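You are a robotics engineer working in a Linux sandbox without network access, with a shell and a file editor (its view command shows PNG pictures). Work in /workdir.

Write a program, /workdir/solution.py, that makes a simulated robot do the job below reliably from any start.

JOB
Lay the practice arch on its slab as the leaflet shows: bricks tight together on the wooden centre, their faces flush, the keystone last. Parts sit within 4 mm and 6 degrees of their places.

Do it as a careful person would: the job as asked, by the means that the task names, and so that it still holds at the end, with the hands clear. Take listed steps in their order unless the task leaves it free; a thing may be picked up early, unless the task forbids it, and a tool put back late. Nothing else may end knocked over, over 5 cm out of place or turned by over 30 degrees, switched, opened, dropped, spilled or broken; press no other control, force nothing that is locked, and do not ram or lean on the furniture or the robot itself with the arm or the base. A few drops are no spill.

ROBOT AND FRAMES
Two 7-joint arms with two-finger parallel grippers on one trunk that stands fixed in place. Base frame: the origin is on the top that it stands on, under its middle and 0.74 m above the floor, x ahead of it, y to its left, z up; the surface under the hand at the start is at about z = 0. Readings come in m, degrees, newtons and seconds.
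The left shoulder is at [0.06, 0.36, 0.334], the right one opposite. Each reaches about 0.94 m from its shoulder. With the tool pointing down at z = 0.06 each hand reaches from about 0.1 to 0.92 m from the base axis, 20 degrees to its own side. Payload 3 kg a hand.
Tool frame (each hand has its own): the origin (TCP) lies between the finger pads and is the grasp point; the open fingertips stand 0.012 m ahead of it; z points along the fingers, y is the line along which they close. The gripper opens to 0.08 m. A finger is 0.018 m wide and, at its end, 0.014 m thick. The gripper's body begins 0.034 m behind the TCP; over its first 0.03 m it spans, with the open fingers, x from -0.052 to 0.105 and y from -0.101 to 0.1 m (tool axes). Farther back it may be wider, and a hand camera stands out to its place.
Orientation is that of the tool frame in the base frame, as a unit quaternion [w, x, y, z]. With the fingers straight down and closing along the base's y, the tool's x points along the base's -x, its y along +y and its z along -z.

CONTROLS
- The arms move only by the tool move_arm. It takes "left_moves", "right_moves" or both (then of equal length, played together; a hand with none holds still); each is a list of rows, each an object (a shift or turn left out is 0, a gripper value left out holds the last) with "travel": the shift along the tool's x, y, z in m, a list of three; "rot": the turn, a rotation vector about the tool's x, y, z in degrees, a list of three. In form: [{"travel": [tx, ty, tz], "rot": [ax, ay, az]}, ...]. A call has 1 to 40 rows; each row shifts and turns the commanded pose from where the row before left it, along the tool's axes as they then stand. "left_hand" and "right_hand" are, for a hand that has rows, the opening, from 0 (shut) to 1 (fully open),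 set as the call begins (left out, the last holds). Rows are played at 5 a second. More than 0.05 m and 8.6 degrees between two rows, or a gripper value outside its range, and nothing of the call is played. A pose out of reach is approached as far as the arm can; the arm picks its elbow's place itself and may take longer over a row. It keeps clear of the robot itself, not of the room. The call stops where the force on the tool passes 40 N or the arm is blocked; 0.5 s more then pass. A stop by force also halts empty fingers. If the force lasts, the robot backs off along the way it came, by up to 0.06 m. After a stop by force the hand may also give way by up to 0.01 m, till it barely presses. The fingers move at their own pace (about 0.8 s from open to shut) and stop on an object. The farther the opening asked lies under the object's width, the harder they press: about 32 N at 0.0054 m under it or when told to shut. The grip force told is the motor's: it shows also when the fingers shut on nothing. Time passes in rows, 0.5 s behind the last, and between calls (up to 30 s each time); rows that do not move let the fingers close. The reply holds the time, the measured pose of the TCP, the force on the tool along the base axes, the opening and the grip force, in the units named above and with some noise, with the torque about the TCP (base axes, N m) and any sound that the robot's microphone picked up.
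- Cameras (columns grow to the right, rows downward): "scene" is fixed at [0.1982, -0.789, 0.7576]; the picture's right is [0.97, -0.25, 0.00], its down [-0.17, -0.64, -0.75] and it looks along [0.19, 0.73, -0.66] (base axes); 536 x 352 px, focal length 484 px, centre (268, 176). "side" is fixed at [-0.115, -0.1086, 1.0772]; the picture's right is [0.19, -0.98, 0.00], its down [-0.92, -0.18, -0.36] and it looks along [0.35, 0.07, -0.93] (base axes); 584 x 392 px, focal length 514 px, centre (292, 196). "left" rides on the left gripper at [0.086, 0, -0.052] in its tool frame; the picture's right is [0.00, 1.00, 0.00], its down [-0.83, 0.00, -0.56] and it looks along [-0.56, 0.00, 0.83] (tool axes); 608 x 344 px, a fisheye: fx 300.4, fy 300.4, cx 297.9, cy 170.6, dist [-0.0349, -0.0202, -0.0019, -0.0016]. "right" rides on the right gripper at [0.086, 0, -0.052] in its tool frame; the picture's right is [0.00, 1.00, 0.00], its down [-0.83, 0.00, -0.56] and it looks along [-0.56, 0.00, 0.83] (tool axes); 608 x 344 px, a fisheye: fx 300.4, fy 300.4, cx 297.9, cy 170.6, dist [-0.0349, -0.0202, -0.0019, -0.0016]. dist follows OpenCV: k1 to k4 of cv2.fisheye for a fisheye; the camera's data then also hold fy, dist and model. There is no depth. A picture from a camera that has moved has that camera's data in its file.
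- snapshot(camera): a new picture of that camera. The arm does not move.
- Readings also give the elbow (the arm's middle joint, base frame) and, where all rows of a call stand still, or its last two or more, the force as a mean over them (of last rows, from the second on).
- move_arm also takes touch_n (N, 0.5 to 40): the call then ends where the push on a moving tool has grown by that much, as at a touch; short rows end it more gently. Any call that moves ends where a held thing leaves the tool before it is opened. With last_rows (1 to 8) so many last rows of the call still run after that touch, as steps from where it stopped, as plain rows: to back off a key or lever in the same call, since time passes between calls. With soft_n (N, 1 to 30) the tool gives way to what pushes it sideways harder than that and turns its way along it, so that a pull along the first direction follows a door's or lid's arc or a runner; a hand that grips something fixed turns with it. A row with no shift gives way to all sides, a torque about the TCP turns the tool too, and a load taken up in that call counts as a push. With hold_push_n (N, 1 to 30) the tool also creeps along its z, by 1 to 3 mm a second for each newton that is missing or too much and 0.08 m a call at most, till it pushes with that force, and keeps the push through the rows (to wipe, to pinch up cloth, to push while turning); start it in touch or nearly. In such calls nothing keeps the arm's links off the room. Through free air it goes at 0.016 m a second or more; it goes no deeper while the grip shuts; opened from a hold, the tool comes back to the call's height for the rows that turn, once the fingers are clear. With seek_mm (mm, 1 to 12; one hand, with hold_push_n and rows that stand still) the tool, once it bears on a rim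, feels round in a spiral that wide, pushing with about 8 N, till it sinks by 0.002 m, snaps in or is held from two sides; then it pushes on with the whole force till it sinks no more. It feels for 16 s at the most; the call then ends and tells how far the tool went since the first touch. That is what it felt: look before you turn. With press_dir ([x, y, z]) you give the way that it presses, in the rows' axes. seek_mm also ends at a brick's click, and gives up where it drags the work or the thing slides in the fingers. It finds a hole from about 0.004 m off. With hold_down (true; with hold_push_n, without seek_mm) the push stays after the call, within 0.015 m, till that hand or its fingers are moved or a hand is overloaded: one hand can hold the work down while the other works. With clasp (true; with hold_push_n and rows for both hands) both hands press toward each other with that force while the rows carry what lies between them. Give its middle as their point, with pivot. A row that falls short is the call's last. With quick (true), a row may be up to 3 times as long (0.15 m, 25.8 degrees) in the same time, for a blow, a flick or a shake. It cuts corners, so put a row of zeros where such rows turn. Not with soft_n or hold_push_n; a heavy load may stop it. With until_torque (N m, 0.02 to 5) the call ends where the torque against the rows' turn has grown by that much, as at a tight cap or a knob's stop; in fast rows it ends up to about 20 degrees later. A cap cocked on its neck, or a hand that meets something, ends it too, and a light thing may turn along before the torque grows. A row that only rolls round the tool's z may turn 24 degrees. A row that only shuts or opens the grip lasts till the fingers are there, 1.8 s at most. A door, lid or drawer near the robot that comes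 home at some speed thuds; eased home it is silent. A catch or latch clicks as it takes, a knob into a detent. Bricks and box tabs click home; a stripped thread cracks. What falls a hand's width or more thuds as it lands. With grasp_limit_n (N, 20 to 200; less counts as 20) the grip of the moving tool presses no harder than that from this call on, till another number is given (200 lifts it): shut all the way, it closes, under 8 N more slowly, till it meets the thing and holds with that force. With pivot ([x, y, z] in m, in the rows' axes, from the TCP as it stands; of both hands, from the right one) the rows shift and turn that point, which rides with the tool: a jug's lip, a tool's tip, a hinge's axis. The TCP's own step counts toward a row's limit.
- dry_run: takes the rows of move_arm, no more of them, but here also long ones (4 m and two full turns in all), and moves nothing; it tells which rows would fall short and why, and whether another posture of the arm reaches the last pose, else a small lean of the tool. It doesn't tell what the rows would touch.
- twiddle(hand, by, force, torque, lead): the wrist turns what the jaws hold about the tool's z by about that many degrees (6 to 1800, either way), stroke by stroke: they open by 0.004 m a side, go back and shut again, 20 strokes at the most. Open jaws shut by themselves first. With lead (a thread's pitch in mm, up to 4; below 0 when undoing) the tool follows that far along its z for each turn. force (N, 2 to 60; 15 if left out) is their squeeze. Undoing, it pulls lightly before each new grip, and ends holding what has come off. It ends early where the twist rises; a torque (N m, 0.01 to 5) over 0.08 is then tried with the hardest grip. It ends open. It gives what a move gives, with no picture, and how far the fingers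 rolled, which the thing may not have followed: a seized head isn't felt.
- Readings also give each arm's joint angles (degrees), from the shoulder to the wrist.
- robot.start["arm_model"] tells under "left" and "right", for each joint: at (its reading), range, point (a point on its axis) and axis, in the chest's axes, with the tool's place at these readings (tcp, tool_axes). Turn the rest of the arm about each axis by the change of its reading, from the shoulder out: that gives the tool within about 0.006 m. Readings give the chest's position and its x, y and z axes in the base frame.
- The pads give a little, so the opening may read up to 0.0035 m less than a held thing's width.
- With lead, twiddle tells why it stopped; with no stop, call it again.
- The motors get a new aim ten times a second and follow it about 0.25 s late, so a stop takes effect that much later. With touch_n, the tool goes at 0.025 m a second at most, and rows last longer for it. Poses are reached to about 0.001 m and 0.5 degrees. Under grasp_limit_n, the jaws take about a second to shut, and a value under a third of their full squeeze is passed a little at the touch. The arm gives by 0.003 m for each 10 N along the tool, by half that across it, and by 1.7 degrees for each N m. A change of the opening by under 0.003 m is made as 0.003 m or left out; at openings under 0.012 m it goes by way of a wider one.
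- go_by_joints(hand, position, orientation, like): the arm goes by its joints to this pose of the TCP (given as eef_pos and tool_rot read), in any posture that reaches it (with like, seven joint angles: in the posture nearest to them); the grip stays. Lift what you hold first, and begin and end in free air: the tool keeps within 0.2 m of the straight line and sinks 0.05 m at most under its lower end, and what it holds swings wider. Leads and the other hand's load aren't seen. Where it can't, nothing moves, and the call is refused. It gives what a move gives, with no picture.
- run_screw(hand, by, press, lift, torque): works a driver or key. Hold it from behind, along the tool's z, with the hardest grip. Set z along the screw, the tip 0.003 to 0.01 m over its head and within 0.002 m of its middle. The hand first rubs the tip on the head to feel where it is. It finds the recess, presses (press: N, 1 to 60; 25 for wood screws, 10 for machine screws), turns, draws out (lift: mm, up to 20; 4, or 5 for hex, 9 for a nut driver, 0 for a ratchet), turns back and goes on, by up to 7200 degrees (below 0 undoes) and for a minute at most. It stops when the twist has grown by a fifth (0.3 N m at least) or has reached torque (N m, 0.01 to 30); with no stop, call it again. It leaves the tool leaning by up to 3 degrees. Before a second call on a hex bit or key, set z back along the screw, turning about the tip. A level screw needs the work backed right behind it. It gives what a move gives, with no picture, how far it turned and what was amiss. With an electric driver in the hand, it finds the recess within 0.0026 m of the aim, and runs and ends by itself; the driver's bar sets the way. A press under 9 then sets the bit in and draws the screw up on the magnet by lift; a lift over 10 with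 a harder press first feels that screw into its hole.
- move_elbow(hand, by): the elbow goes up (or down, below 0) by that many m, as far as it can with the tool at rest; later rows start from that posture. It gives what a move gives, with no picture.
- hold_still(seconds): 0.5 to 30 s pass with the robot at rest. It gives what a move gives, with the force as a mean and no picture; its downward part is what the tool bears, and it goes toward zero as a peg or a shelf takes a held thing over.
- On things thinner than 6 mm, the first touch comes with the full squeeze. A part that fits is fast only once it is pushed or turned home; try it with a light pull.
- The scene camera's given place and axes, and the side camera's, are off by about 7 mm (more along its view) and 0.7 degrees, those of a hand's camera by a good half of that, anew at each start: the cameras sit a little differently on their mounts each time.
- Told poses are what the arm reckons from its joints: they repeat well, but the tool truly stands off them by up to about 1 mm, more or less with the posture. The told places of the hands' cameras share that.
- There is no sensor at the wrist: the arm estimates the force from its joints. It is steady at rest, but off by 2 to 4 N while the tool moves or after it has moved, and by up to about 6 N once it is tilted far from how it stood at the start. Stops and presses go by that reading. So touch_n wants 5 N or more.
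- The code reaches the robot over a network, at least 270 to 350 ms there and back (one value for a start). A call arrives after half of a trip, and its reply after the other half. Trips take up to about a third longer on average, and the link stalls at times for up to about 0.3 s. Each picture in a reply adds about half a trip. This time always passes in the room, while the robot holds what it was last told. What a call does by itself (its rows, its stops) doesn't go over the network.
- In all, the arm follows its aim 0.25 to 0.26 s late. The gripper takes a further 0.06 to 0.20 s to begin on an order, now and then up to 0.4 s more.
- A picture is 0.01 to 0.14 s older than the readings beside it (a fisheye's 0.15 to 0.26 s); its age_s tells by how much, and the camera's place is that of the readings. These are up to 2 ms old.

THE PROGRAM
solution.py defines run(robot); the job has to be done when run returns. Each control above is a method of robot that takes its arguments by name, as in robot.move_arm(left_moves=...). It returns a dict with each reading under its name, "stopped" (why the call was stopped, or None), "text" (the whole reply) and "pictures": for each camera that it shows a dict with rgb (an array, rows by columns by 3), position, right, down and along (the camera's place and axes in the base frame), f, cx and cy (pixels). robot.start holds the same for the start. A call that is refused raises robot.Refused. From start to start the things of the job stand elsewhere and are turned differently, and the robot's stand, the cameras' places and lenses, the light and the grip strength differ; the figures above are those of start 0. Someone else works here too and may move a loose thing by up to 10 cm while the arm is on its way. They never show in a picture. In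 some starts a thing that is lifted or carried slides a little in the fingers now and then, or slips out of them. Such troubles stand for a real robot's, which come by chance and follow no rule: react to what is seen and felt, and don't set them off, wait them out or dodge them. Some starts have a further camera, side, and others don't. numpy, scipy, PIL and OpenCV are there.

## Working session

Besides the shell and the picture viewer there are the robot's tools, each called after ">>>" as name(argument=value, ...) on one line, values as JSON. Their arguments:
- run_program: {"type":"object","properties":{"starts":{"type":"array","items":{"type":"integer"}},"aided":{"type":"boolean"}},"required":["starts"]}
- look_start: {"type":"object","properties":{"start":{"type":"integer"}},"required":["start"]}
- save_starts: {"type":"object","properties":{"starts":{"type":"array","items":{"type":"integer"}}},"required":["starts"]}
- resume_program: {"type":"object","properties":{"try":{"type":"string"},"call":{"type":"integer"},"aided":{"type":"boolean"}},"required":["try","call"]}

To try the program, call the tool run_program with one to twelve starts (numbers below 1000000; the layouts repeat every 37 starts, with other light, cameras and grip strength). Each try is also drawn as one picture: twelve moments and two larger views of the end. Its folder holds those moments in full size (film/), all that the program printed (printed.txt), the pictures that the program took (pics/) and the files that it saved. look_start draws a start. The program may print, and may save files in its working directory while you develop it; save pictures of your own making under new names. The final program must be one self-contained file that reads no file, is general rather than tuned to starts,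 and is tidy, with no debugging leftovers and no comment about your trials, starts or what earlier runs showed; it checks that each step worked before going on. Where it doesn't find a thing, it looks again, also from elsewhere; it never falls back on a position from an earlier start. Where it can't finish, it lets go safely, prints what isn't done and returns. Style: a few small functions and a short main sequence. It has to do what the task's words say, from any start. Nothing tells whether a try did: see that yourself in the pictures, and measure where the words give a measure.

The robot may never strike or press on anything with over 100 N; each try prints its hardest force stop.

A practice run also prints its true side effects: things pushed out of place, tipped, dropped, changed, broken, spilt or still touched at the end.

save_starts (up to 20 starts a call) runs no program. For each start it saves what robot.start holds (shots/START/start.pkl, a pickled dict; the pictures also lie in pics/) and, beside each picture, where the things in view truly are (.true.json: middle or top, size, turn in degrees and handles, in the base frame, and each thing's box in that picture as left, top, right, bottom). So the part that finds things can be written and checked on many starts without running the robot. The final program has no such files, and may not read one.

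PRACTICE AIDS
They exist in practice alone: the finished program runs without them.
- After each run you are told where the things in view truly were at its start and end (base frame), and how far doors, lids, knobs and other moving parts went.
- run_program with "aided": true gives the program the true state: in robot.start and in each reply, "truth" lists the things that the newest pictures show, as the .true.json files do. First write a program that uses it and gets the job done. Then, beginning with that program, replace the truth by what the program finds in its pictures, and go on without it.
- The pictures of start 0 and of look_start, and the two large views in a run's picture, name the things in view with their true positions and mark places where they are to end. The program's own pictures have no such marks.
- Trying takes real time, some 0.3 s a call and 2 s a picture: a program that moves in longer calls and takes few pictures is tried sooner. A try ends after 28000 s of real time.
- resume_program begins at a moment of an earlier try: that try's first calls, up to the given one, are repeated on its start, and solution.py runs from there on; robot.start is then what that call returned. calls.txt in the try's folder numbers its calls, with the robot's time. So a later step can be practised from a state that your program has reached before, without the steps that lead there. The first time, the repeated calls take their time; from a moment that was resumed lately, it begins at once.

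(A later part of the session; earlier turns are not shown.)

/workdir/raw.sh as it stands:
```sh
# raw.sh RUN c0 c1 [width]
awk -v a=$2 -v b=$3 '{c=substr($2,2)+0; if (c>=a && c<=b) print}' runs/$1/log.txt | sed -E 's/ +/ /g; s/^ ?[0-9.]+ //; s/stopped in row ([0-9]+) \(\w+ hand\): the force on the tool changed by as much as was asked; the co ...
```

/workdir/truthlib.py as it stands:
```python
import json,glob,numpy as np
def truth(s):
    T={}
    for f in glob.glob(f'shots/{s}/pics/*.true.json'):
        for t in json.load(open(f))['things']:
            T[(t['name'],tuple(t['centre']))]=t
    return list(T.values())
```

>>> run_program(starts=[0,4,8,9,11,14,19,25,29,31], aided=true)

```text
start 0: the program ran to its end; ended at 1085 s after 583 calls; force stops 0; side effects: none; picture: runs/021_start0/film.png
truly, at the start (base frame, m): arch slab middle [0.328, 0.003, 0.045], turned -91.0 degrees; arch centre middle [0.43, -0.122, 0.034], turned -87.0 degrees; pier brick middle [0.589, 0.314, 0.017], turned 80.0 degrees; skewback middle [0.108, 0.225, 0.019], turned -83.0 degrees; pier brick middle [0.489, -0.279, 0.017], turned -103.0 degrees; skewback middle [0.193, -0.101, 0.019], turned -49.0 degrees; arch brick middle [0.159, 0.039, 0.028], turned -56.0 degrees; arch brick middle [0.188, 0.183, 0.028], turned 3.0 degrees; arch brick middle [0.201, 0.303, 0.028], turned 158.0 degrees; arch brick middle [0.21, -0.187, 0.028], turned 78.0 degrees; arch brick middle [0.408, -0.298, 0.028], turned 49.0 degrees; arch brick middle [0.082, -0.211, 0.028], turned 142.0 degrees; keystone middle [0.467, -0.367, 0.036], turned 94.0 degrees; leaflet middle [0.622, 0.007, 0.133], turned -88.0 degrees
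truly, at the end (base frame, m): arch slab middle [0.328, 0.003, 0.045], turned -91.0 degrees; arch centre middle [0.329, 0.003, 0.061], turned -91.0 degrees; pier brick middle [0.329, 0.124, 0.044], turned 90.0 degrees; skewback middle [0.33, 0.124, 0.08], turned 89.0 degrees; pier brick middle [0.328, -0.118, 0.044], turned -91.0 degrees; skewback middle [0.328, -0.119, 0.08], turned -90.0 degrees; arch brick middle [0.327, -0.06, 0.107], turned 89.0 degrees; arch brick middle [0.329, 0.092, 0.09], turned 89.0 degrees; arch brick middle [0.328, 0.065, 0.107], turned 89.0 degrees; arch brick middle [0.328, -0.087, 0.09], turned -91.0 degrees; arch brick middle [0.327, -0.029, 0.118], turned 90.0 degrees; arch brick middle [0.329, 0.035, 0.118], turned 90.0 degrees; keystone middle [0.327, 0.002, 0.13], turned 90.0 degrees; mould wall middle [0.467, 0.59, 0.025], turned 92.0 degrees; leaflet middle [0.641, 0.715, 0.133], turned -90.0 degrees; wing nut middle [0.372, 0.505, 0.012], turned -10.0 degrees
The arch is laid.
4 troubles: the pier has slipped from the fingers; the skewback has slipped from the fingers; the brick has slipped from the fingers

start 4: the program ran to its end; ended at 2076 s after 1004 calls; force stops 0; side effects: arch skew0 was dropped, not set down; arch brick2 was dropped, not set down; arch skew1 was dropped, not set down; picture: runs/021_start4/film.png
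truly, at the start (base frame, m): arch slab middle [0.354, -0.115, 0.045], turned -87.0 degrees; arch centre middle [0.306, -0.402, 0.034], turned -94.0 degrees; pier brick middle [0.403, 0.183, 0.017], turned -1.0 degrees; skewback middle [0.106, 0.186, 0.019], turned -114.0 degrees; pier brick middle [0.466, -0.34, 0.017], turned -180.0 degrees; skewback middle [0.206, -0.345, 0.019], turned -30.0 degrees; arch brick middle [0.217, 0.178, 0.028], turned 136.0 degrees; arch brick middle [0.193, -0.201, 0.028], turned -124.0 degrees; arch brick middle [0.521, 0.063, 0.028], turned 109.0 degrees; arch brick middle [0.218, -0.03, 0.028], turned 68.0 degrees; arch brick middle [0.482, -0.512, 0.028], turned -118.0 degrees; arch brick middle [0.153, -0.475, 0.028], turned 55.0 degrees; keystone middle [0.493, -0.243, 0.036], turned 35.0 degrees; leaflet middle [0.646, -0.224, 0.133], turned -90.0 degrees; filling collar middle [0.377, 0.31, 0.01], turned 0.0 degrees; wing nut middle [0.372, 0.405, 0.012], turned -10.0 degrees
truly, at the end (base frame, m): arch slab middle [0.354, -0.115, 0.045], turned -87.0 degrees; arch centre middle [0.354, -0.114, 0.061], turned -88.0 degrees; pier brick middle [0.359, -0.236, 0.044], turned -87.0 degrees; skewback middle [0.359, -0.236, 0.08], turned -87.0 degrees; pier brick middle [0.348, 0.006, 0.044], turned 92.0 degrees; skewback middle [0.349, 0.006, 0.08], turned 93.0 degrees; arch brick middle [0.351, -0.052, 0.108], turned 93.0 degrees; arch brick middle [0.358, -0.204, 0.09], turned -87.0 degrees; arch brick middle [0.454, -0.112, 0.016], turned -180.0 degrees; arch brick middle [0.171, 0.008, 0.028], turned -120.0 degrees; arch brick middle [0.35, -0.025, 0.091], turned 93.0 degrees; arch brick middle [0.419, -0.317,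 0.023], turned -145.0 degrees; keystone middle [0.493, -0.243, 0.036], turned 35.0 degrees; filling collar middle [0.377, 0.31, 0.01], turned 0.0 degrees; wing nut middle [0.282, 0.405, 0.012], turned -10.0 degrees; leaflet middle [0.641, 0.615, 0.133], turned -90.0 degrees
CRASH RuntimeError('dev abort: loop or time')
14 troubles: the left arm finds no way; the skewback has slipped from the fingers; the left arm was held up on its way; the brick is not seen in the fingers; the brick has slipped from the fingers; the brick did not get down to the table

start 8: the program ran to its end; ended at 1826 s after 930 calls; force stops 0; side effects: arch brick1 was dropped, not set down; arch pier0 was dropped, not set down; arch pier1 was dropped, not set down; picture: runs/021_start8/film.png
truly, at the start (base frame, m): arch slab middle [0.329, -0.053, 0.045], turned -88.0 degrees; arch centre middle [0.454, -0.082, 0.034], turned 80.0 degrees; pier brick middle [0.374, 0.214, 0.017], turned 75.0 degrees; skewback middle [0.477, 0.106, 0.019], turned -153.0 degrees; pier brick middle [0.238, -0.292, 0.017], turned 67.0 degrees; skewback middle [0.226, -0.443, 0.019], turned -112.0 degrees; arch brick middle [0.214, 0.284, 0.028], turned -128.0 degrees; arch brick middle [0.126, -0.009, 0.028], turned -167.0 degrees; arch brick middle [0.472, 0.251, 0.028], turned 74.0 degrees; arch brick middle [0.543, -0.4, 0.028], turned 140.0 degrees; arch brick middle [0.445, -0.375, 0.028], turned -136.0 degrees; arch brick middle [0.188, -0.166, 0.028], turned -90.0 degrees; keystone middle [0.204, -0.098, 0.036], turned -178.0 degrees; leaflet middle [0.641, 0.057, 0.133], turned -91.0 degrees; filling collar middle [0.377, 0.41, 0.01], turned 0.0 degrees
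truly, at the end (base frame, m): arch slab middle [0.329, -0.053, 0.045], turned -88.0 degrees; arch centre middle [0.329, -0.052, 0.061], turned -88.0 degrees; pier brick middle [0.333, -0.175, 0.044], turned -89.0 degrees; skewback middle [0.327, 0.068, 0.08], turned 92.0 degrees; pier brick middle [0.326, 0.068, 0.044], turned 91.0 degrees; skewback middle [0.333, -0.175, 0.08], turned -89.0 degrees; arch brick middle [0.329, -0.021, 0.119], turned 92.0 degrees; arch brick middle [0.33, -0.085, 0.118], turned 91.0 degrees; arch brick middle [0.332, -0.115, 0.107], turned -89.0 degrees; arch brick middle [0.327, 0.037, 0.091], turned 92.0 degrees; arch brick middle [0.328, 0.01, 0.108], turned 92.0 degrees; arch brick middle [0.332, -0.142, 0.09], turned 91.0 degrees; keystone middle [0.329, -0.054, 0.13], turned 91.0 degrees; mould wall middle [0.467, 0.59, 0.025], turned 92.0 degrees; leaflet middle [0.641, 0.715, 0.133], turned -90.0 degrees; wing nut middle [0.372, 0.505, 0.012], turned -10.0 degrees
The arch is laid.
9 troubles: the centre has slipped from the fingers; the pier has slipped from the fingers; the left arm finds no way; the brick has slipped from the fingers

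start 9: the program ran to its end; ended at 1339 s after 677 calls; force stops 0; side effects: none; picture: runs/021_start9/film.png
truly, at the start (base frame, m): arch slab middle [0.362, 0.075, 0.045], turned -90.0 degrees; arch centre middle [0.474, 0.122, 0.034], turned -95.0 degrees; pier brick middle [0.374, 0.411, 0.017], turned -65.0 degrees; skewback middle [0.188, 0.061, 0.019], turned -39.0 degrees; pier brick middle [0.402, -0.291, 0.017], turned -17.0 degrees; skewback middle [0.388, -0.193, 0.019], turned -1.0 degrees; arch brick middle [0.291, 0.39, 0.028], turned -153.0 degrees; arch brick middle [0.161, 0.165, 0.028], turned -60.0 degrees; arch brick middle [0.47, 0.274, 0.028], turned -140.0 degrees; arch brick middle [0.18, -0.248, 0.028], turned 50.0 degrees; arch brick middle [0.481, -0.051, 0.028], turned -26.0 degrees; arch brick middle [0.13, -0.037, 0.028], turned -31.0 degrees; keystone middle [0.233, -0.15, 0.036], turned -22.0 degrees; leaflet middle [0.635, 0.049, 0.133], turned -93.0 degrees; filling collar middle [0.377, 0.51, 0.01], turned 0.0 degrees; wing nut middle [0.372, 0.605, 0.012], turned -10.0 degrees
truly, at the end (base frame, m): arch slab middle [0.362, 0.075, 0.045], turned -90.0 degrees; arch centre middle [0.361, 0.076, 0.061], turned 90.0 degrees; pier brick middle [0.363, -0.046, 0.044], turned -90.0 degrees; skewback middle [0.363, 0.197, 0.08], turned 90.0 degrees; pier brick middle [0.362, 0.197, 0.044], turned 90.0 degrees; skewback middle [0.362, -0.045, 0.08], turned -90.0 degrees; arch brick middle [0.362, 0.138, 0.108], turned 90.0 degrees; arch brick middle [0.362, 0.108, 0.118], turned 90.0 degrees; arch brick middle [0.362, -0.014, 0.09], turned -90.0 degrees; arch brick middle [0.362, 0.013, 0.107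], turned 90.0 degrees; arch brick middle [0.362, 0.165, 0.091], turned 90.0 degrees; arch brick middle [0.362, 0.043, 0.118], turned -90.0 degrees; keystone middle [0.362, 0.077, 0.13], turned -90.0 degrees; mould wall middle [0.467, 0.69, 0.025], turned 91.0 degrees; filling collar middle [0.377, 0.51, 0.01], turned 0.0 degrees; wing nut middle [0.372, 0.605, 0.012], turned -10.0 degrees
The arch is laid.
4 troubles: the centre has slipped from the fingers; the pier has slipped from the fingers; the brick has slipped from the fingers; the keystone has slipped from the fingers

start 11: the program did not end by itself; ended at 741 s after 319 calls; force stops 0; side effects: none; picture: runs/021_start11/film.png
truly, at the start (base frame, m): arch slab middle [0.375, -0.001, 0.045], turned -92.0 degrees; arch centre middle [0.498, 0.078, 0.034], turned -88.0 degrees; pier brick middle [0.42, 0.27, 0.017], turned 70.0 degrees; skewback middle [0.108, 0.13, 0.019], turned 46.0 degrees; pier brick middle [0.228, -0.406, 0.017], turned -145.0 degrees; skewback middle [0.463, -0.381, 0.019], turned 151.0 degrees; arch brick middle [0.165, -0.026, 0.028], turned 102.0 degrees; arch brick middle [0.316, 0.236, 0.028], turned -101.0 degrees; arch brick middle [0.296, 0.31, 0.028], turned 37.0 degrees; arch brick middle [0.137, -0.099, 0.028], turned -66.0 degrees; arch brick middle [0.272, 0.146, 0.028], turned 6.0 degrees; arch brick middle [0.428, -0.268, 0.028], turned -165.0 degrees; keystone middle [0.25, 0.001, 0.036], turned 46.0 degrees; filling collar middle [0.377, 0.41, 0.01], turned 0.0 degrees; leaflet middle [0.649, -0.016, 0.133], turned -91.0 degrees; wing nut middle [0.372, 0.505, 0.012], turned -10.0 degrees
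truly, at the end (base frame, m): arch slab middle [0.375, -0.001, 0.045], turned -92.0 degrees; arch centre middle [0.375, 0.0, 0.061], turned -92.0 degrees; pier brick middle [0.274, -0.069, 0.017], turned -93.0 degrees; skewback middle [0.108, 0.13, 0.019], turned 46.0 degrees; pier brick middle [0.379, 0.121, 0.044], turned 88.0 degrees; skewback middle [0.463, -0.381, 0.019], turned 151.0 degrees; arch brick middle [0.212, -0.148, 0.028], turned -140.0 degrees; arch brick middle [0.316, 0.236, 0.028], turned -101.0 degrees; arch brick middle [0.296, 0.31, 0.028], turned 37.0 degrees; arch brick middle [0.163, -0.198, 0.028], turned -140.0 degrees; arch brick middle [0.272, 0.146, 0.028], turned 6.0 degrees; arch brick middle [0.428, -0.268, 0.028], turned -165.0 degrees; keystone middle [0.235, 0.0, 0.036], turned 49.0 degrees

start 14: the program ran to its end; ended at 1654 s after 843 calls; force stops 0; side effects: arch brick3 was dropped, not set down; arch pier1 was dropped, not set down; picture: runs/021_start14/film.png
truly, at the start (base frame, m): arch slab middle [0.373, -0.043, 0.045], turned -89.0 degrees; arch centre middle [0.476, 0.075, 0.034], turned -91.0 degrees; pier brick middle [0.477, 0.214, 0.017], turned -9.0 degrees; skewback middle [0.171, -0.068, 0.019], turned 166.0 degrees; pier brick middle [0.459, -0.394, 0.017], turned -69.0 degrees; skewback middle [0.499, -0.26, 0.019], turned 101.0 degrees; arch brick middle [0.402, 0.325, 0.028], turned 8.0 degrees; arch brick middle [0.176, 0.161, 0.028], turned -157.0 degrees; arch brick middle [0.292, 0.322, 0.028], turned 94.0 degrees; arch brick middle [0.154, -0.254, 0.028], turned 161.0 degrees; arch brick middle [0.353, -0.32, 0.028], turned -145.0 degrees; arch brick middle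 [0.273, -0.262, 0.028], turned -37.0 degrees; keystone middle [0.271, -0.113, 0.036], turned -6.0 degrees; leaflet middle [0.641, -0.025, 0.133], turned -90.0 degrees
truly, at the end (base frame, m): arch slab middle [0.373, -0.043, 0.045], turned -89.0 degrees; arch centre middle [0.372, -0.042, 0.061], turned -90.0 degrees; pier brick middle [0.374, -0.164, 0.044], turned -89.0 degrees; skewback middle [0.371, 0.079, 0.08], turned 91.0 degrees; pier brick middle [0.371, 0.079, 0.044], turned 91.0 degrees; skewback middle [0.374, -0.165, 0.08], turned -89.0 degrees; arch brick middle [0.373, -0.075, 0.118], turned -89.0 degrees; arch brick middle [0.372, -0.01, 0.118], turned 91.0 degrees; arch brick middle [0.371, 0.047, 0.09], turned 91.0 degrees; arch brick middle [0.371, 0.02, 0.108], turned 91.0 degrees; arch brick middle [0.373, -0.132, 0.09], turned -89.0 degrees; arch brick middle [0.373, -0.105, 0.107], turned -89.0 degrees; keystone middle [0.372, -0.043, 0.13], turned -89.0 degrees; mould wall middle [0.467, 0.59, 0.025], turned 91.0 degrees; leaflet middle [0.641, 0.715, 0.133], turned -90.0 degrees; wing nut middle [0.372, 0.505, 0.012], turned -10.0 degrees
The arch is laid.
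8 troubles: the pier has slipped from the fingers; the brick has slipped from the fingers; the right arm finds no way

start 19: the program ran to its end; ended at 1294 s after 693 calls; force stops 0; side effects: none; picture: runs/021_start19/film.png
truly, at the start (base frame, m): arch slab middle [0.349, -0.05, 0.045], turned -93.0 degrees; arch centre middle [0.479, 0.134, 0.034], turned 74.0 degrees; pier brick middle [0.519, 0.287, 0.017], turned -174.0 degrees; skewback middle [0.323, 0.257, 0.019], turned -102.0 degrees; pier brick middle [0.279, -0.39, 0.017], turned -64.0 degrees; skewback middle [0.473, -0.186, 0.019], turned -108.0 degrees; arch brick middle [0.087, 0.052, 0.028], turned -34.0 degrees; arch brick middle [0.19, 0.123, 0.028], turned -121.0 degrees; arch brick middle [0.093, 0.183, 0.028], turned -148.0 degrees; arch brick middle [0.201, -0.203, 0.028], turned -31.0 degrees; arch brick middle [0.132, -0.063, 0.028], turned -126.0 degrees; arch brick middle [0.232, -0.056, 0.028], turned 53.0 degrees; keystone middle [0.47, -0.383, 0.036], turned 76.0 degrees; leaflet middle [0.639, -0.071, 0.133], turned -90.0 degrees
truly, at the end (base frame, m): arch slab middle [0.349, -0.05, 0.045], turned -93.0 degrees; arch centre middle [0.348, -0.05, 0.061], turned 87.0 degrees; pier brick middle [0.355, 0.07, 0.044], turned 87.0 degrees; skewback middle [0.354, 0.07, 0.08], turned 87.0 degrees; pier brick middle [0.343, -0.171, 0.044], turned -93.0 degrees; skewback middle [0.342, -0.172, 0.08], turned -93.0 degrees; arch brick middle [0.344, -0.14, 0.09], turned 87.0 degrees; arch brick middle [0.351, 0.012, 0.108], turned -93.0 degrees; arch brick middle [0.35, -0.018, 0.118], turned -93.0 degrees; arch brick middle [0.353, 0.039, 0.091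], turned -93.0 degrees; arch brick middle [0.347, -0.083, 0.118], turned -93.0 degrees; arch brick middle [0.344, -0.113, 0.107], turned -93.0 degrees; keystone middle [0.349, -0.051, 0.13], turned 87.0 degrees; mould wall middle [0.467, 0.59, 0.025], turned 92.0 degrees; leaflet middle [0.641, 0.715, 0.133], turned -90.0 degrees; wing nut middle [0.372, 0.505, 0.012], turned -10.0 degrees
The arch is laid.
4 troubles: the skewback has slipped from the fingers; the brick has slipped from the fingers

start 25: the program ran to its end; ended at 1229 s after 532 calls; force stops 0; side effects: none; picture: runs/021_start25/film.png
truly, at the start (base frame, m): arch slab middle [0.386, -0.199, 0.045], turned -92.0 degrees; arch centre middle [0.496, -0.331, 0.034], turned 88.0 degrees; pier brick middle [0.505, 0.053, 0.017], turned 37.0 degrees; skewback middle [0.337, 0.111, 0.019], turned 131.0 degrees; pier brick middle [0.471, -0.475, 0.017], turned 1.0 degrees; skewback middle [0.329, -0.481, 0.019], turned -108.0 degrees; arch brick middle [0.173, -0.057, 0.028], turned 80.0 degrees; arch brick middle [0.117, -0.196, 0.028], turned -34.0 degrees; arch brick middle [0.278, -0.064, 0.028], turned -37.0 degrees; arch brick middle [0.241, -0.151, 0.028], turned 110.0 degrees; arch brick middle [0.46, -0.547, 0.028], turned -6.0 degrees; arch brick middle [0.19, -0.502, 0.028], turned 176.0 degrees; keystone middle [0.229, -0.287, 0.036], turned -80.0 degrees; leaflet middle [0.641, -0.225, 0.133], turned -90.0 degrees; filling collar middle [0.377, 0.21, 0.01], turned 0.0 degrees
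truly, at the end (base frame, m): arch slab middle [0.386, -0.199, 0.045], turned -92.0 degrees; arch centre middle [0.385, -0.198, 0.061], turned -92.0 degrees; pier brick middle [0.39, -0.077, 0.044], turned 88.0 degrees; skewback middle [0.522, -0.388, 0.023], turned 90.0 degrees; pier brick middle [0.381, -0.32, 0.044], turned -92.0 degrees; skewback middle [0.39, -0.078, 0.08], turned 88.0 degrees; arch brick middle [0.173, -0.057, 0.028], turned 80.0 degrees; arch brick middle [0.117, -0.196, 0.028], turned -34.0 degrees; arch brick middle [0.278, -0.064, 0.028], turned -37.0 degrees; arch brick middle [0.241, -0.151, 0.028], turned 110.0 degrees; arch brick middle [0.46, -0.547, 0.028], turned -6.0 degrees; arch brick middle [0.19, -0.502, 0.028], turned 176.0 degrees; keystone middle [0.229, -0.294, 0.036], turned -71.0 degrees; leaflet middle [0.641, 0.515, 0.133], turned -90.0 degrees; mould wall middle [0.459, 0.64, 0.025], turned -88.0 degrees; mould wall middle [0.467, 0.39, 0.025], turned 92.0 degrees
Not laid: skewback -1, brick +3, brick -3, brick +2, brick -2, brick +1, brick -1, keystone +0
4 troubles: the centre has slipped from the fingers; the skewback has slipped from the fingers

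start 29: the program ran to its end; ended at 181 s after 94 calls; force stops 0; side effects: arch pier1 is still touched; picture: runs/021_start29/film.png
truly, at the start (base frame, m): arch slab middle [0.344, -0.153, 0.045], turned -86.0 degrees; arch centre middle [0.467, -0.076, 0.034], turned 101.0 degrees; pier brick middle [0.587, 0.124, 0.017], turned 167.0 degrees; skewback middle [0.344, 0.165, 0.019], turned 144.0 degrees; pier brick middle [0.272, -0.429, 0.017], turned -132.0 degrees; skewback middle [0.496, -0.484, 0.019], turned 67.0 degrees; arch brick middle [0.192, -0.081, 0.028], turned -174.0 degrees; arch brick middle [0.19, 0.046, 0.028], turned 106.0 degrees; arch brick middle [0.179, 0.245, 0.028], turned -131.0 degrees; arch brick middle [0.158, -0.155, 0.028], turned 176.0 degrees; arch brick middle [0.459, -0.392, 0.028], turned -65.0 degrees; arch brick middle [0.358, -0.461, 0.028], turned -82.0 degrees; keystone middle [0.46, 0.06, 0.036], turned -148.0 degrees; leaflet middle [0.63, -0.163, 0.133], turned -90.0 degrees; filling collar middle [0.377, 0.31, 0.01], turned 0.0 degrees
truly, at the end (base frame, m): arch slab middle [0.344, -0.153, 0.045], turned -86.0 degrees; arch centre middle [0.344, -0.153, 0.061], turned 94.0 degrees; pier brick middle [0.587, 0.124, 0.017], turned 167.0 degrees; skewback middle [0.344, 0.165, 0.019], turned 144.0 degrees; pier brick middle [0.272, -0.429, 0.069], turned -132.0 degrees; skewback middle [0.496, -0.484, 0.019], turned 67.0 degrees; arch brick middle [0.192, -0.081, 0.028], turned -174.0 degrees; arch brick middle [0.19, 0.046, 0.028], turned 106.0 degrees; arch brick middle [0.179, 0.245, 0.028], turned -131.0 degrees; arch brick middle [0.158, -0.155, 0.028], turned 176.0 degrees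; arch brick middle [0.459, -0.392, 0.028], turned -65.0 degrees; arch brick middle [0.358, -0.461, 0.028], turned -82.0 degrees; keystone middle [0.46, 0.06, 0.036], turned -148.0 degrees; leaflet middle [0.63, -0.163, 0.133], turned -90.0 degrees
CRASH RuntimeError('dev abort: the left arm finds no way')
5 troubles: the left arm finds no way

start 31: the program ran to its end; ended at 1503 s after 740 calls; force stops 0; side effects: arch skew0 was dropped, not set down; arch skew1 was dropped, not set down; picture: runs/021_start31/film.png
truly, at the start (base frame, m): arch slab middle [0.35, -0.025, 0.045], turned -88.0 degrees; arch centre middle [0.461, -0.08, 0.034], turned -91.0 degrees; pier brick middle [0.298, 0.278, 0.017], turned 62.0 degrees; skewback middle [0.159, 0.032, 0.019], turned 30.0 degrees; pier brick middle [0.478, -0.388, 0.017], turned -38.0 degrees; skewback middle [0.349, -0.389, 0.019], turned 92.0 degrees; arch brick middle [0.245, -0.118, 0.028], turned 82.0 degrees; arch brick middle [0.197, 0.22, 0.028], turned 93.0 degrees; arch brick middle [0.1, 0.17, 0.028], turned 122.0 degrees; arch brick middle [0.345, -0.285, 0.028], turned 10.0 degrees; arch brick middle [0.27, -0.324, 0.028], turned -145.0 degrees; arch brick middle [0.475, -0.203, 0.028], turned -67.0 degrees; keystone middle [0.486, 0.096, 0.036], turned -89.0 degrees; leaflet middle [0.641, 0.015, 0.133], turned -87.0 degrees
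truly, at the end (base frame, m): arch slab middle [0.35, -0.025, 0.045], turned -88.0 degrees; arch centre middle [0.35, -0.026, 0.061], turned -88.0 degrees; pier brick middle [0.355, -0.147, 0.044], turned -88.0 degrees; skewback middle [0.355, -0.146, 0.08], turned -88.0 degrees; pier brick middle [0.344, 0.096, 0.044], turned 92.0 degrees; skewback middle [0.345, 0.096, 0.08], turned 93.0 degrees; arch brick middle [0.351, -0.058, 0.118], turned -88.0 degrees; arch brick middle [0.345, 0.064, 0.09], turned 92.0 degrees; arch brick middle [0.347, 0.037, 0.107], turned 92.0 degrees; arch brick middle [0.348, 0.007, 0.118], turned 92.0 degrees; arch brick middle [0.353, -0.088, 0.108], turned -88.0 degrees; arch brick middle [0.354, -0.115, 0.091], turned -88.0 degrees; keystone middle [0.35, -0.026, 0.13], turned -88.0 degrees; mould wall middle [0.467, 0.59, 0.025], turned 92.0 degrees; leaflet middle [0.641, 0.715, 0.133], turned -90.0 degrees; wing nut middle [0.372, 0.505, 0.012], turned -10.0 degrees
The arch is laid.
5 troubles: the skewback has slipped from the fingers
```

```bash
cd /workdir; ls runs/021_start11; cat runs/021_start11/printed.txt | tail -5; tail -3 runs/021_start11/calls.txt | cut -c1-200; sh lg.sh 021_start11 0 200 150 | tail -14; echo; sh raw.sh 021_start29 68 94 170 | grep -v refit
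```

```text
calls.txt
film
film.png
log.txt
pics
printed.txt
solution.py
314 738.8 s move_arm
315 740.1 s hold_still
316 740.4 s snapshot
c192 v41 TROUBLE the left arm finds no way
c192 v41 PLAN left pier [.241 -.364 .131] -> [.381 .12 .027] pier 1 3.7 [3 1 31] [-0 16] x AXISy rest 4 skew 0
c195 v41 NOTE injected drop pier [0.264 0.004 0.198]
c196 v41 STOP left None [-1.7, -0.8, 2.3] w 0.064 ['heard: thud']
c198 v41 TROUBLE the pier has slipped from the fingers
c208 v44 refit keystone (-6.0 5.2 -0.6 | 0.0 0.0 5.9) rating 0.64 n1 [0.88 0.56] [105. 263.] z -0.6
c208 v44 RELEASED centre (-0.8 -0.5 0.0 | 0.1 -0.7 0.4) ('centre', 0) [5.60e-01 6.15e+02] 0.98
c208 v44 RELEASED pier (-1.0 -0.8 0.2 | -0.1 -0.4 1.0) ('pier', 1) [2.50e-01 4.95e+02] 0.44
c208 v44 found [(pier, ([0.308, 0.002, 0.035]), ([ 0.6, -0. , 0.8]))] missing before [pier]
c208 v44 PLAN right pier [.317 .002 .022] -> [.365 -.398 0] None 6.1 [27 -0 25] [0 -30] x AXISy rest 4 skew 0
c215 v45 refit pier (0.8 -1.9 3.5 | -0.4 0.2 -0.4) rating 0.87 n1 [0.92 0.86] [ 62. 102.] z 24.9
c234 v49 PLAN left pier [.364 -.398 .001] -> [.382 .122 .026] pier 1 6.2 [4 0 31] [0 16] x AXISy rest 0 skew 0
c272 v56 PLAN left brick [.167 -.026 -.002] -> [.215 -.148 0] None 2.2 [-0 -0 45] [-0 -0] x AXISx rest 0 skew 0
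c297 v61 PLAN left brick [.138 -.099 -.002] -> [.165 -.198 0] None .4 [0 -0 37] [0 -0] x AXISy rest 0 skew 0

c69 v16 truth arch centre [0.344, -0.153, 0.061] 94.0 0
c69 v16 RELEASED centre (-0.0 0.3 0.8 | 0.1 -0.5 -0.1) ('centre', 0) [0.74 242. ] 0.96
c69 v16 PLAN left pier [0.272 -0.428 0. ] -> [0.334 -0.031 0.027] ('pier', -1) cost 15.5 grasp [4. 0. 31.] lean/pitch [0. 16.] x AXISy rest 0 skew 8
c70 v16 route right 3 strain 0 hazard 0 [45 -25 -60 120 -20 85 -45]
c72 v16 route left 3 strain 5 hazard 1 [73 51 0 76 16 39 111]
c77 v17 mv left F [-2.2, 0.1, 1.1] w 0.0559 0.1 q [74 61 -1 67 17 38 111]
c80 v18 mv left F [-0.1, -0.2, 1.7] w 0.0559 0.1 q [73 68 2 59 12 38 114]
c81 v18 mv left F [-0.1, -0.6, 1.1] w 0.0478 29.3 q [73 68 2 59 12 38 114]
c84 v19 truth pier brick [0.272, -0.429, 0.051] -132.0 0
c84 v19 route left 5 strain 7 hazard 2 [72 13 0 128 0 39 77]
c85 v19 NOTE refused go_by_joints it found no way there; nothing moved [73 58 2 65 12 42 115]
c86 v19 TROUBLE the left arm finds no way
c86 v19 PLAN left pier [0.272 -0.429 0.052] -> [0.334 -0.031 0.027] ('pier', -1) cost 4.3 grasp [4. 0. 31.] lean/pitch [8. 16.] x AXISy rest 4 skew 0
c86 v19 route left 5 strain 35 hazard 1 [72 9 0 127 0 44 77]
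c87 v19 NOTE refused go_by_joints it found no way there; nothing moved [68 58 10 65 2 42 117]
c88 v19 TROUBLE the left arm finds no way
c88 v19 PLAN left pier [0.272 -0.429 0.053] -> [0.334 -0.031 0.027] ('pier', -1) cost 4.3 grasp [4. 0. 31.] lean/pitch [8. 16.] x AXISy rest 4 skew 0
c88 v19 route left 3 strain 37 hazard 1 [67 15 0 124 0 40 71]
c89 v19 NOTE refused go_by_joints it found no way there; nothing moved [68 58 10 65 2 42 117]
c90 v19 TROUBLE the left arm finds no way
c90 v19 PLAN left pier [0.272 -0.429 0.053] -> [0.334 -0.031 0.027] ('pier', -1) cost 4.3 grasp [4. 0. 31.] lean/pitch [8. 16.] x AXISy rest 4 skew 0
c90 v19 route left 5 strain 37 hazard 1 [69 6 0 139 0 36 44]
c91 v19 NOTE refused go_by_joints it found no way there; nothing moved [68 58 10 65 2 42 117]
c92 v19 TROUBLE the left arm finds no way
c92 v19 PLAN left pier [0.272 -0.429 0.053] -> [0.334 -0.031 0.027] ('pier', -1) cost 4.3 grasp [4. 0. 31.] lean/pitch [8. 16.] x AXISy rest 4 skew 0
c92 v19 route left 5 strain 37 hazard 1 [72 5 0 125 0 50 77]
c93 v19 NOTE refused go_by_joints it found no way there; nothing moved [68 58 10 65 2 42 117]
c94 v19 TROUBLE the left arm finds no way
c94 v19 CRASH Traceback (most recent call last):
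c94 v19 real 417 cpu 40
```

```bash
cd /workdir && ls -l --time-style=full-iso runs/021_start11 runs/021_start29 | cut -c20-; tail -4 runs/021_start11/log.txt | cut -c1-200; cat runs/021_start11/printed.txt; ls runs/021_start11/pics | tail -3; grep -h " real " runs/021_*/log.txt; for s in 4 8 25; do awk '{t=$1+0; if (t-p>29) n++; p=t} END {print n}' runs/021_start$s/log.txt; done
```

```text
agent    7029 1970-01-01 00:00:00.000000000 +0000 calls.txt
agent    4096 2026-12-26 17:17:40.897661994 +0000 film
agent 1640232 1970-01-01 00:00:00.000000000 +0000 film.png
agent   22609 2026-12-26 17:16:00.697666494 +0000 log.txt
agent    4096 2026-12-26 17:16:00.641666497 +0000 pics
agent       0 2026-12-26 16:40:52.876469418 +0000 printed.txt
agent   81987 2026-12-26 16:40:52.298353296 +0000 solution.py



agent    1874 1970-01-01 00:00:00.000000000 +0000 calls.txt
agent    4096 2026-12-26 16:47:58.245742051 +0000 film
agent 1617198 1970-01-01 00:00:00.000000000 +0000 film.png
agent 6386321 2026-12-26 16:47:21.269743712 +0000 log.pkl
agent    7867 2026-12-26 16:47:20.833743731 +0000 log.txt
agent    4096 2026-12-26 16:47:01.027577064 +0000 pics
agent      97 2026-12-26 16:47:20.833743731 +0000 printed.txt
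agent   81987 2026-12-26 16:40:22.112958688 +0000 solution.py
 732.1 c314 v65 refit brick (-0.0 0.1 0.2 | 0.1 -0.5 -0.1) rating 0.70 n1 [0.55 0.86] [30. 45.] z 49.9
 735.4 c315 v65    mv left F [-2.7, 0.8, 1.0] w 0.046 31.7 q [ 78  32   1 122  -1  25 -60]
 740.1 c319 v66    truth arch brick [0.163, -0.198, 0.028] -140.0 0
 740.1 c319 v66 refit brick (-0.3 -0.1 0.2 | 0.0 0.0 -0.3) rating 0.68 n1 [0.77 0.67] [38. 61.] z 0.2
355_left.png
360_left.json
360_left.png
1085.0 c583 v121 real 2296 cpu 217
1653.9 c843 v161 real 3299 cpu 332
1293.9 c693 v138 real 2636 cpu 286
1228.8 c532 v125 real 2601 cpu 664
 180.8 c94 v19 real 417 cpu 40
1502.8 c740 v144 real 3034 cpu 319
2074.9 c1004 v193 real 4247 cpu 581
1825.7 c930 v180 real 3533 cpu 475
1338.5 c677 v137 real 2766 cpu 328
9
6
12
```

```bash
cd /workdir && cat t9.py; sh lg.sh 021_start11 0 200 150 | head -24; cat > solution.py <<'E'
import resource, os
def run(robot):
    for n in dir(resource):
        if n.startswith("RLIMIT_"):
            v = resource.getrlimit(getattr(resource, n))
            if v != (-1, -1): print(n, v)
    print("cpus", os.cpu_count(), len(os.sched_getaffinity(0)))
E
```

```text
from dev import *
import sys
class FakeRobot:
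    def __init__(s,n): s.start=pickle.load(open(f'shots/{n}/start.pkl','rb'))
def make_site(s):
    T=true_things(truth(s)); site=Site(FakeRobot(s)); [setattr(a,'posture',PARKED) for a in site.arms]; mov=[t for t in T if t.kind!='leaflet']; L=[t for t in T if t.kind=='leaflet']
    site.slab=mov[0]; h=ConvexHull(np.vstack([apply(t.pose,t.shape.corners)[:,:2] for t in mov])); site.area=h.equations; site.bounds=h.min_bound,h.max_bound
    site.scene=mov+[Thing('stand',t.pose) for t in L]+walls(L[0].pose[0,3],min(-.63,h.min_bound[1]-.15),max(.63,h.max_bound[1]+.15))+[Thing('pillar',frame(*a.shoulder[:2])) for a in site.arms]
    return site
def describe(p):
    skew=round(min(apart(t @ p.grasp, p.approach)[1] for t in TWINS[p.part.kind]))
    tilt=np.degrees(np.arccos(min(1,-(p.part.pose@p.approach)[2,2])))
    d=f'{p.part.kind[0]}{p.arm.name[0].upper()}{p.cost:.0f}'+(f's{skew}' if skew else '')+(f't{tilt:.0f}' if tilt>35 else '')
    if opening(p.part.kind,p.grasp)==0: return f'[PUSH {d} {(p.goal-p.part.pose)[:2,3]}]'
    return d if p.place else f'[{d} {"xyz"[abs(p.grasp[:3,1]).argmax()]} r{p.part.rest}>{Thing(p.part.kind,p.goal).rest}]'
def step(site):
    parts,places=site.next_step()
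    if not places: return None
    kind=places[0][0]
    if not parts:
        t=Thing(kind,site.slab.pose@PLACES[places[0]]); t.place=places[0]; site.scene.append(t); site.slab.riders.append(t); return '(unseen)'
    p=next(plans_for(site,parts,places),None)
    if p is None:
        out=f'**{kind}{parts[0].pose[:2,3]}r{parts[0].rest}>{places}**'; p=Plan(0,None,parts[0],None,None,site.slab.pose@PLACES[places[0]],places[0])
    else: out=describe(p)
    p.part.pose,p.part.place=p.goal,p.place
    if p.place: site.slab.riders.append(p.part)
    return out
def play(site):
    out=[]
    while len(out)<25 and (o:=step(site)): out.append(o)
    return out
if __name__=='__main__':
  for s in (map(int,sys.argv[1:]) if len(sys.argv)>1 else range(37)):
    t0=time.time(); out=play(make_site(s)); print(s,round(time.time()-t0),' '.join(o for o in out if len(o)>4 or int(o[2:])>7),flush=True)
c2 v-1 PLAN none
c39 v9 PLAN right centre [.499 .078 0] -> [.376 -.001 .027] centre 0 3.6 [0 0 50] [0 0] x AXISy rest 0 skew 8
c54 v12 NOTE injected drop centre [0.255 0.002 0.15 ]
c57 v12 TROUBLE the centre has slipped from the fingers
c70 v15 refit keystone (1.9 -1.7 -0.1 | -0.0 0.0 1.6) rating 0.40 n1 [0.31 0.47] [112. 178.] z -0.1
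c70 v15 RELEASED centre (-0.5 -1.1 0.1 | 0.2 0.1 -0.1) ('centre', 0) [1.40e-01 6.04e+02] 0.13
c70 v15 found [] missing before [centre]
c109 v25 refit brick (-0.6 -2.5 0.0 | -0.0 0.0 -0.8) rating 0.43 n1 [0.57 0.38] [ 98. 254.] z -0.4
c109 v25 refit keystone (-2.1 1.2 0.1 | 0.0 -0.0 -0.2) rating 0.30 n1 [0.2 0.35] [193. 464.] z -0.0
c109 v25 RELEASED centre (-0.2 0.5 0.0 | 0.0 0.2 -0.3) ('centre', 0) [8.00e-02 9.56e+02] 0.0
c109 v25 RELEASED keystone (-1.3 0.2 -0.0 | -0.4 -0.4 1.7) ('keystone', 0) [8.00e-02 4.79e+02] 0.68
c109 v25 found [(centre, ([0.249, 0.019, 0.105]), ([-0., 0., 1.]))] missing before [centre, keystone]
c109 v25 PLAN left centre [.248 .019 .071] -> [.376 -.002 .027] centre 0 .0 [0 0 50] [0 -0] x AXISy rest 4 skew 0
c138 v32 PLAN right pier [.421 .269 -.001] -> [.373 -.121 .028] pier -1 8.6 [4 0 31] [0 16] x AXISy rest 0 skew 0
c156 v35 NOTE injected drop pier [0.263 0.004 0.158]
c159 v35 TROUBLE the pier has slipped from the fingers
c173 v38 RELEASED pier (-0.5 -0.5 0.2 | -0.1 -0.2 0.7) ('pier', 1) [2.70e-01 4.53e+02] 0.44
c173 v38 RELEASED pier (-2.0 0.7 0.2 | 0.1 -0.5 -0.6) ('pier', -1) [2.10e-01 3.82e+02] 0.33
c173 v38 RELEASED keystone (0.2 0.0 -0.0 | -0.3 0.5 1.6) ('keystone', 0) [1.90e-01 3.49e+02] 0.75
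c173 v38 found [(pier, ([ 0.276, -0.068, 0.017]), ([0., 0., 1.])), (keystone, ([0.245, 0. , 0.036]), ([0., 0., 1.]))] missing before [pier, keystone]
c173 v38 PLAN left pier [.228 -.407 0] -> [.381 .12 .027] pier 1 12.6 [4 0 31] [0 16] x AXISy rest 0 skew 0
c177 v38 NOTE refused go_by_joints it found no way there; nothing moved [72 53 1 69 18 54 98]
c189 v41 NOTE refused go_by_joints it found no way there; nothing moved [ 56 60 30 66 -13 53 114]
c191 v41 NOTE refused go_by_joints it found no way there; nothing moved [ 58 18 12 105 -5 57 114]
```

>>> run_program(starts=[11], aided=true)

```text
start 11: the program ran to its end; ended at 0 s after 0 calls; force stops 0; side effects: none; picture: runs/022_start11/film.png
truly, at the start (base frame, m): arch slab middle [0.375, -0.001, 0.045], turned -92.0 degrees; arch centre middle [0.498, 0.078, 0.034], turned -88.0 degrees; pier brick middle [0.42, 0.27, 0.017], turned 70.0 degrees; skewback middle [0.108, 0.13, 0.019], turned 46.0 degrees; pier brick middle [0.228, -0.406, 0.017], turned -145.0 degrees; skewback middle [0.463, -0.381, 0.019], turned 151.0 degrees; arch brick middle [0.165, -0.026, 0.028], turned 102.0 degrees; arch brick middle [0.316, 0.236, 0.028], turned -101.0 degrees; arch brick middle [0.296, 0.31, 0.028], turned 37.0 degrees; arch brick middle [0.137, -0.099, 0.028], turned -66.0 degrees; arch brick middle [0.272, 0.146, 0.028], turned 6.0 degrees; arch brick middle [0.428, -0.268, 0.028], turned -165.0 degrees; keystone middle [0.25, 0.001, 0.036], turned 46.0 degrees; filling collar middle [0.377, 0.41, 0.01], turned 0.0 degrees; leaflet middle [0.649, -0.016, 0.133], turned -91.0 degrees; wing nut middle [0.372, 0.505, 0.012], turned -10.0 degrees
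truly, at the end (base frame, m): arch slab middle [0.375, -0.001, 0.045], turned -92.0 degrees; arch centre middle [0.498, 0.078, 0.034], turned -88.0 degrees; pier brick middle [0.42, 0.27, 0.017], turned 70.0 degrees; skewback middle [0.108, 0.13, 0.019], turned 46.0 degrees; pier brick middle [0.228, -0.406, 0.017], turned -145.0 degrees; skewback middle [0.463, -0.381, 0.019], turned 151.0 degrees; arch brick middle [0.165, -0.026, 0.028], turned 102.0 degrees; arch brick middle [0.316, 0.236, 0.028], turned -101.0 degrees; arch brick middle [0.296, 0.31, 0.028], turned 37.0 degrees; arch brick middle [0.137, -0.099, 0.028], turned -66.0 degrees; arch brick middle [0.272, 0.146, 0.028], turned 6.0 degrees; arch brick middle [0.428, -0.268, 0.028], turned -165.0 degrees; keystone middle [0.25, 0.001, 0.036], turned 46.0 degrees; filling collar middle [0.377, 0.41, 0.01], turned 0.0 degrees; leaflet middle [0.649, -0.016, 0.133], turned -91.0 degrees; wing nut middle [0.372, 0.505, 0.012], turned -10.0 degrees
RLIMIT_CORE (0, -1)
RLIMIT_MEMLOCK (8388608, 8388608)
RLIMIT_MSGQUEUE (819200, 819200)
RLIMIT_NICE (0, 0)
RLIMIT_NOFILE (20000, 20000)
RLIMIT_NPROC (15873, 15873)
RLIMIT_OFILE (20000, 20000)
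RLIMIT_RTPRIO (0, 0)
RLIMIT_SIGPENDING (15873, 15873)
RLIMIT_STACK (8388608, -1)
cpus 2 2
```

```bash
cd /workdir && export OMP_NUM_THREADS=1 && ls runs/021_start29/film && cat t18.py && python - <<'E'
from dev import *
L=pickle.load(open('runs/021_start29/log.pkl','rb')); r=L['views'][-1]['reading']
print({k:v for k,v in r.items() if k!='text'}); print(r['text'][:900])
E
```

```text
00_0s.png
01_13s.png
02_27s.png
03_38s.png
04_49s.png
05_60s.png
06_103s.png
07_117s.png
08_131s.png
09_147s.png
10_167s.png
11_181s.png
from dev import *
import sys
def gaps(side,q,other=None):
    L=Linkage(side); b=L.balls(np.array(q,float)); lower=b[LOWER_ARM],RADII[LOWER_ARM]
    n=Linkage(-side).balls(PARKED if other is None else np.array(other,float))
    def m(a,ra,c,rc,o1,o2):
        d=norm(a[:,None]-c,axis=-1)-ra[:,None]-rc; i,j=np.unravel_index(d.argmin(),d.shape); return '%4.0f(%d,%d)'%(d.min()*1000,i+o1,j+o2)
    tr=(norm(b[:,:2],axis=-1)-RADII)
    return 'own %s other %s trunk %4.0f(%d)'%(m(*lower,b[BASE],RADII[BASE],15,0),m(b[11:],RADII[11:],n,RADII,11,0),tr.min()*1000,tr.argmin()), L.chain(np.array(q,float))[6,:3,3].round(2)
for d in () if __name__!="__main__" else sorted(glob.glob('runs/%s_*/log.txt'%sys.argv[1])):
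    lines=open(d).read().split('\n'); print(d)
    for i,l in enumerate(lines):
        if 'NOTE refused' in l:
            q=[int(x) for x in re.findall(r'-?\d+',l[l.index('['):])]; side=1 if 'left' in lines[i+1] else -1
            print('  REF',l.split()[1],side,q,*gaps(side,q))
        if 'did not get to' in l:
            p=lines[i-1]
            if ' q [' in p:
                q=[int(x) for x in re.findall(r'-?\d+',p[p.index(' q ['):])]; side=1 if 'left' in p else -1
                print('  SHORT',l.split()[1],side,q,*gaps(side,q))
            else: print('  short?',re.sub(' +',' ',p)[:30],p[-60:])
{'stopped': None, 'time': 171.8, 'left_eef_pos': [0.2693, -0.4315, 0.0658], 'left_tool_rot': [-0.101, -0.408, 0.899, -0.121], 'left_wrist_force': [-1.6, 0.6, -0.7], 'left_mean force': [-1.69, 0.52, -0.73], 'left_moment': [-0.02, -0.3, 0.03], 'left_width': 0.0478, 'left_grasp_force': 28.7, 'left_joint angles': [72.6, 63.8, 2.3, 62.0, 12.0, 39.3, 113.9], 'left_elbow': [0.153, 0.0539, 0.3991], 'right_eef_pos': [0.4756, -0.5489, 0.3884], 'right_tool_rot': [-0.075, -0.328, 0.94, 0.058], 'right_wrist_force': [1.9, -0.3, -0.5], 'right_mean force': [1.93, -0.34, -0.39], 'right_moment': [0.14, 0.19, 0.06], 'right_width': 0.059, 'right_grasp_force': 0.1, 'right_joint angles': [42.5, -23.5, -58.3, 120.2, -18.7, 84.4, -46.3], 'right_elbow': [0.0441, -0.4698, 0.6409], 'chest position': [0.0001, 0.0001, 0.334], 'chest axes': [[1.0, 0.0, 0.0], [0.0, 1.0, 0.0], [0.0, 0.0, 1.0]]}
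time: 171.8
left_eef_pos: [0.2693, -0.4315, 0.0658]
left_tool_rot: [-0.101, -0.408, 0.899, -0.121]
left_wrist_force: [-1.6, 0.6, -0.7]
left_mean force: [-1.69, 0.52, -0.73]
left_moment: [-0.02, -0.3, 0.03]
left_width: 0.0478
left_grasp_force: 28.7
left_joint angles: [72.6, 63.8, 2.3, 62.0, 12.0, 39.3, 113.9]
left_elbow: [0.153, 0.0539, 0.3991]
right_eef_pos: [0.4756, -0.5489, 0.3884]
right_tool_rot: [-0.075, -0.328, 0.94, 0.058]
right_wrist_force: [1.9, -0.3, -0.5]
right_mean force: [1.93, -0.34, -0.39]
right_moment: [0.14, 0.19, 0.06]
right_width: 0.059
right_grasp_force: 0.1
right_joint angles: [42.5, -23.5, -58.3, 120.2, -18.7, 84.4, -46.3]
right_elbow: [0.0441, -0.4698, 0.6409]
chest position: [0.0001, 0.0001, 0.334]
chest axes: [[1.0, 0.0, 0.0], [0.0, 1.0, 0.0], [0.0, 0.0, 1.0]]
```

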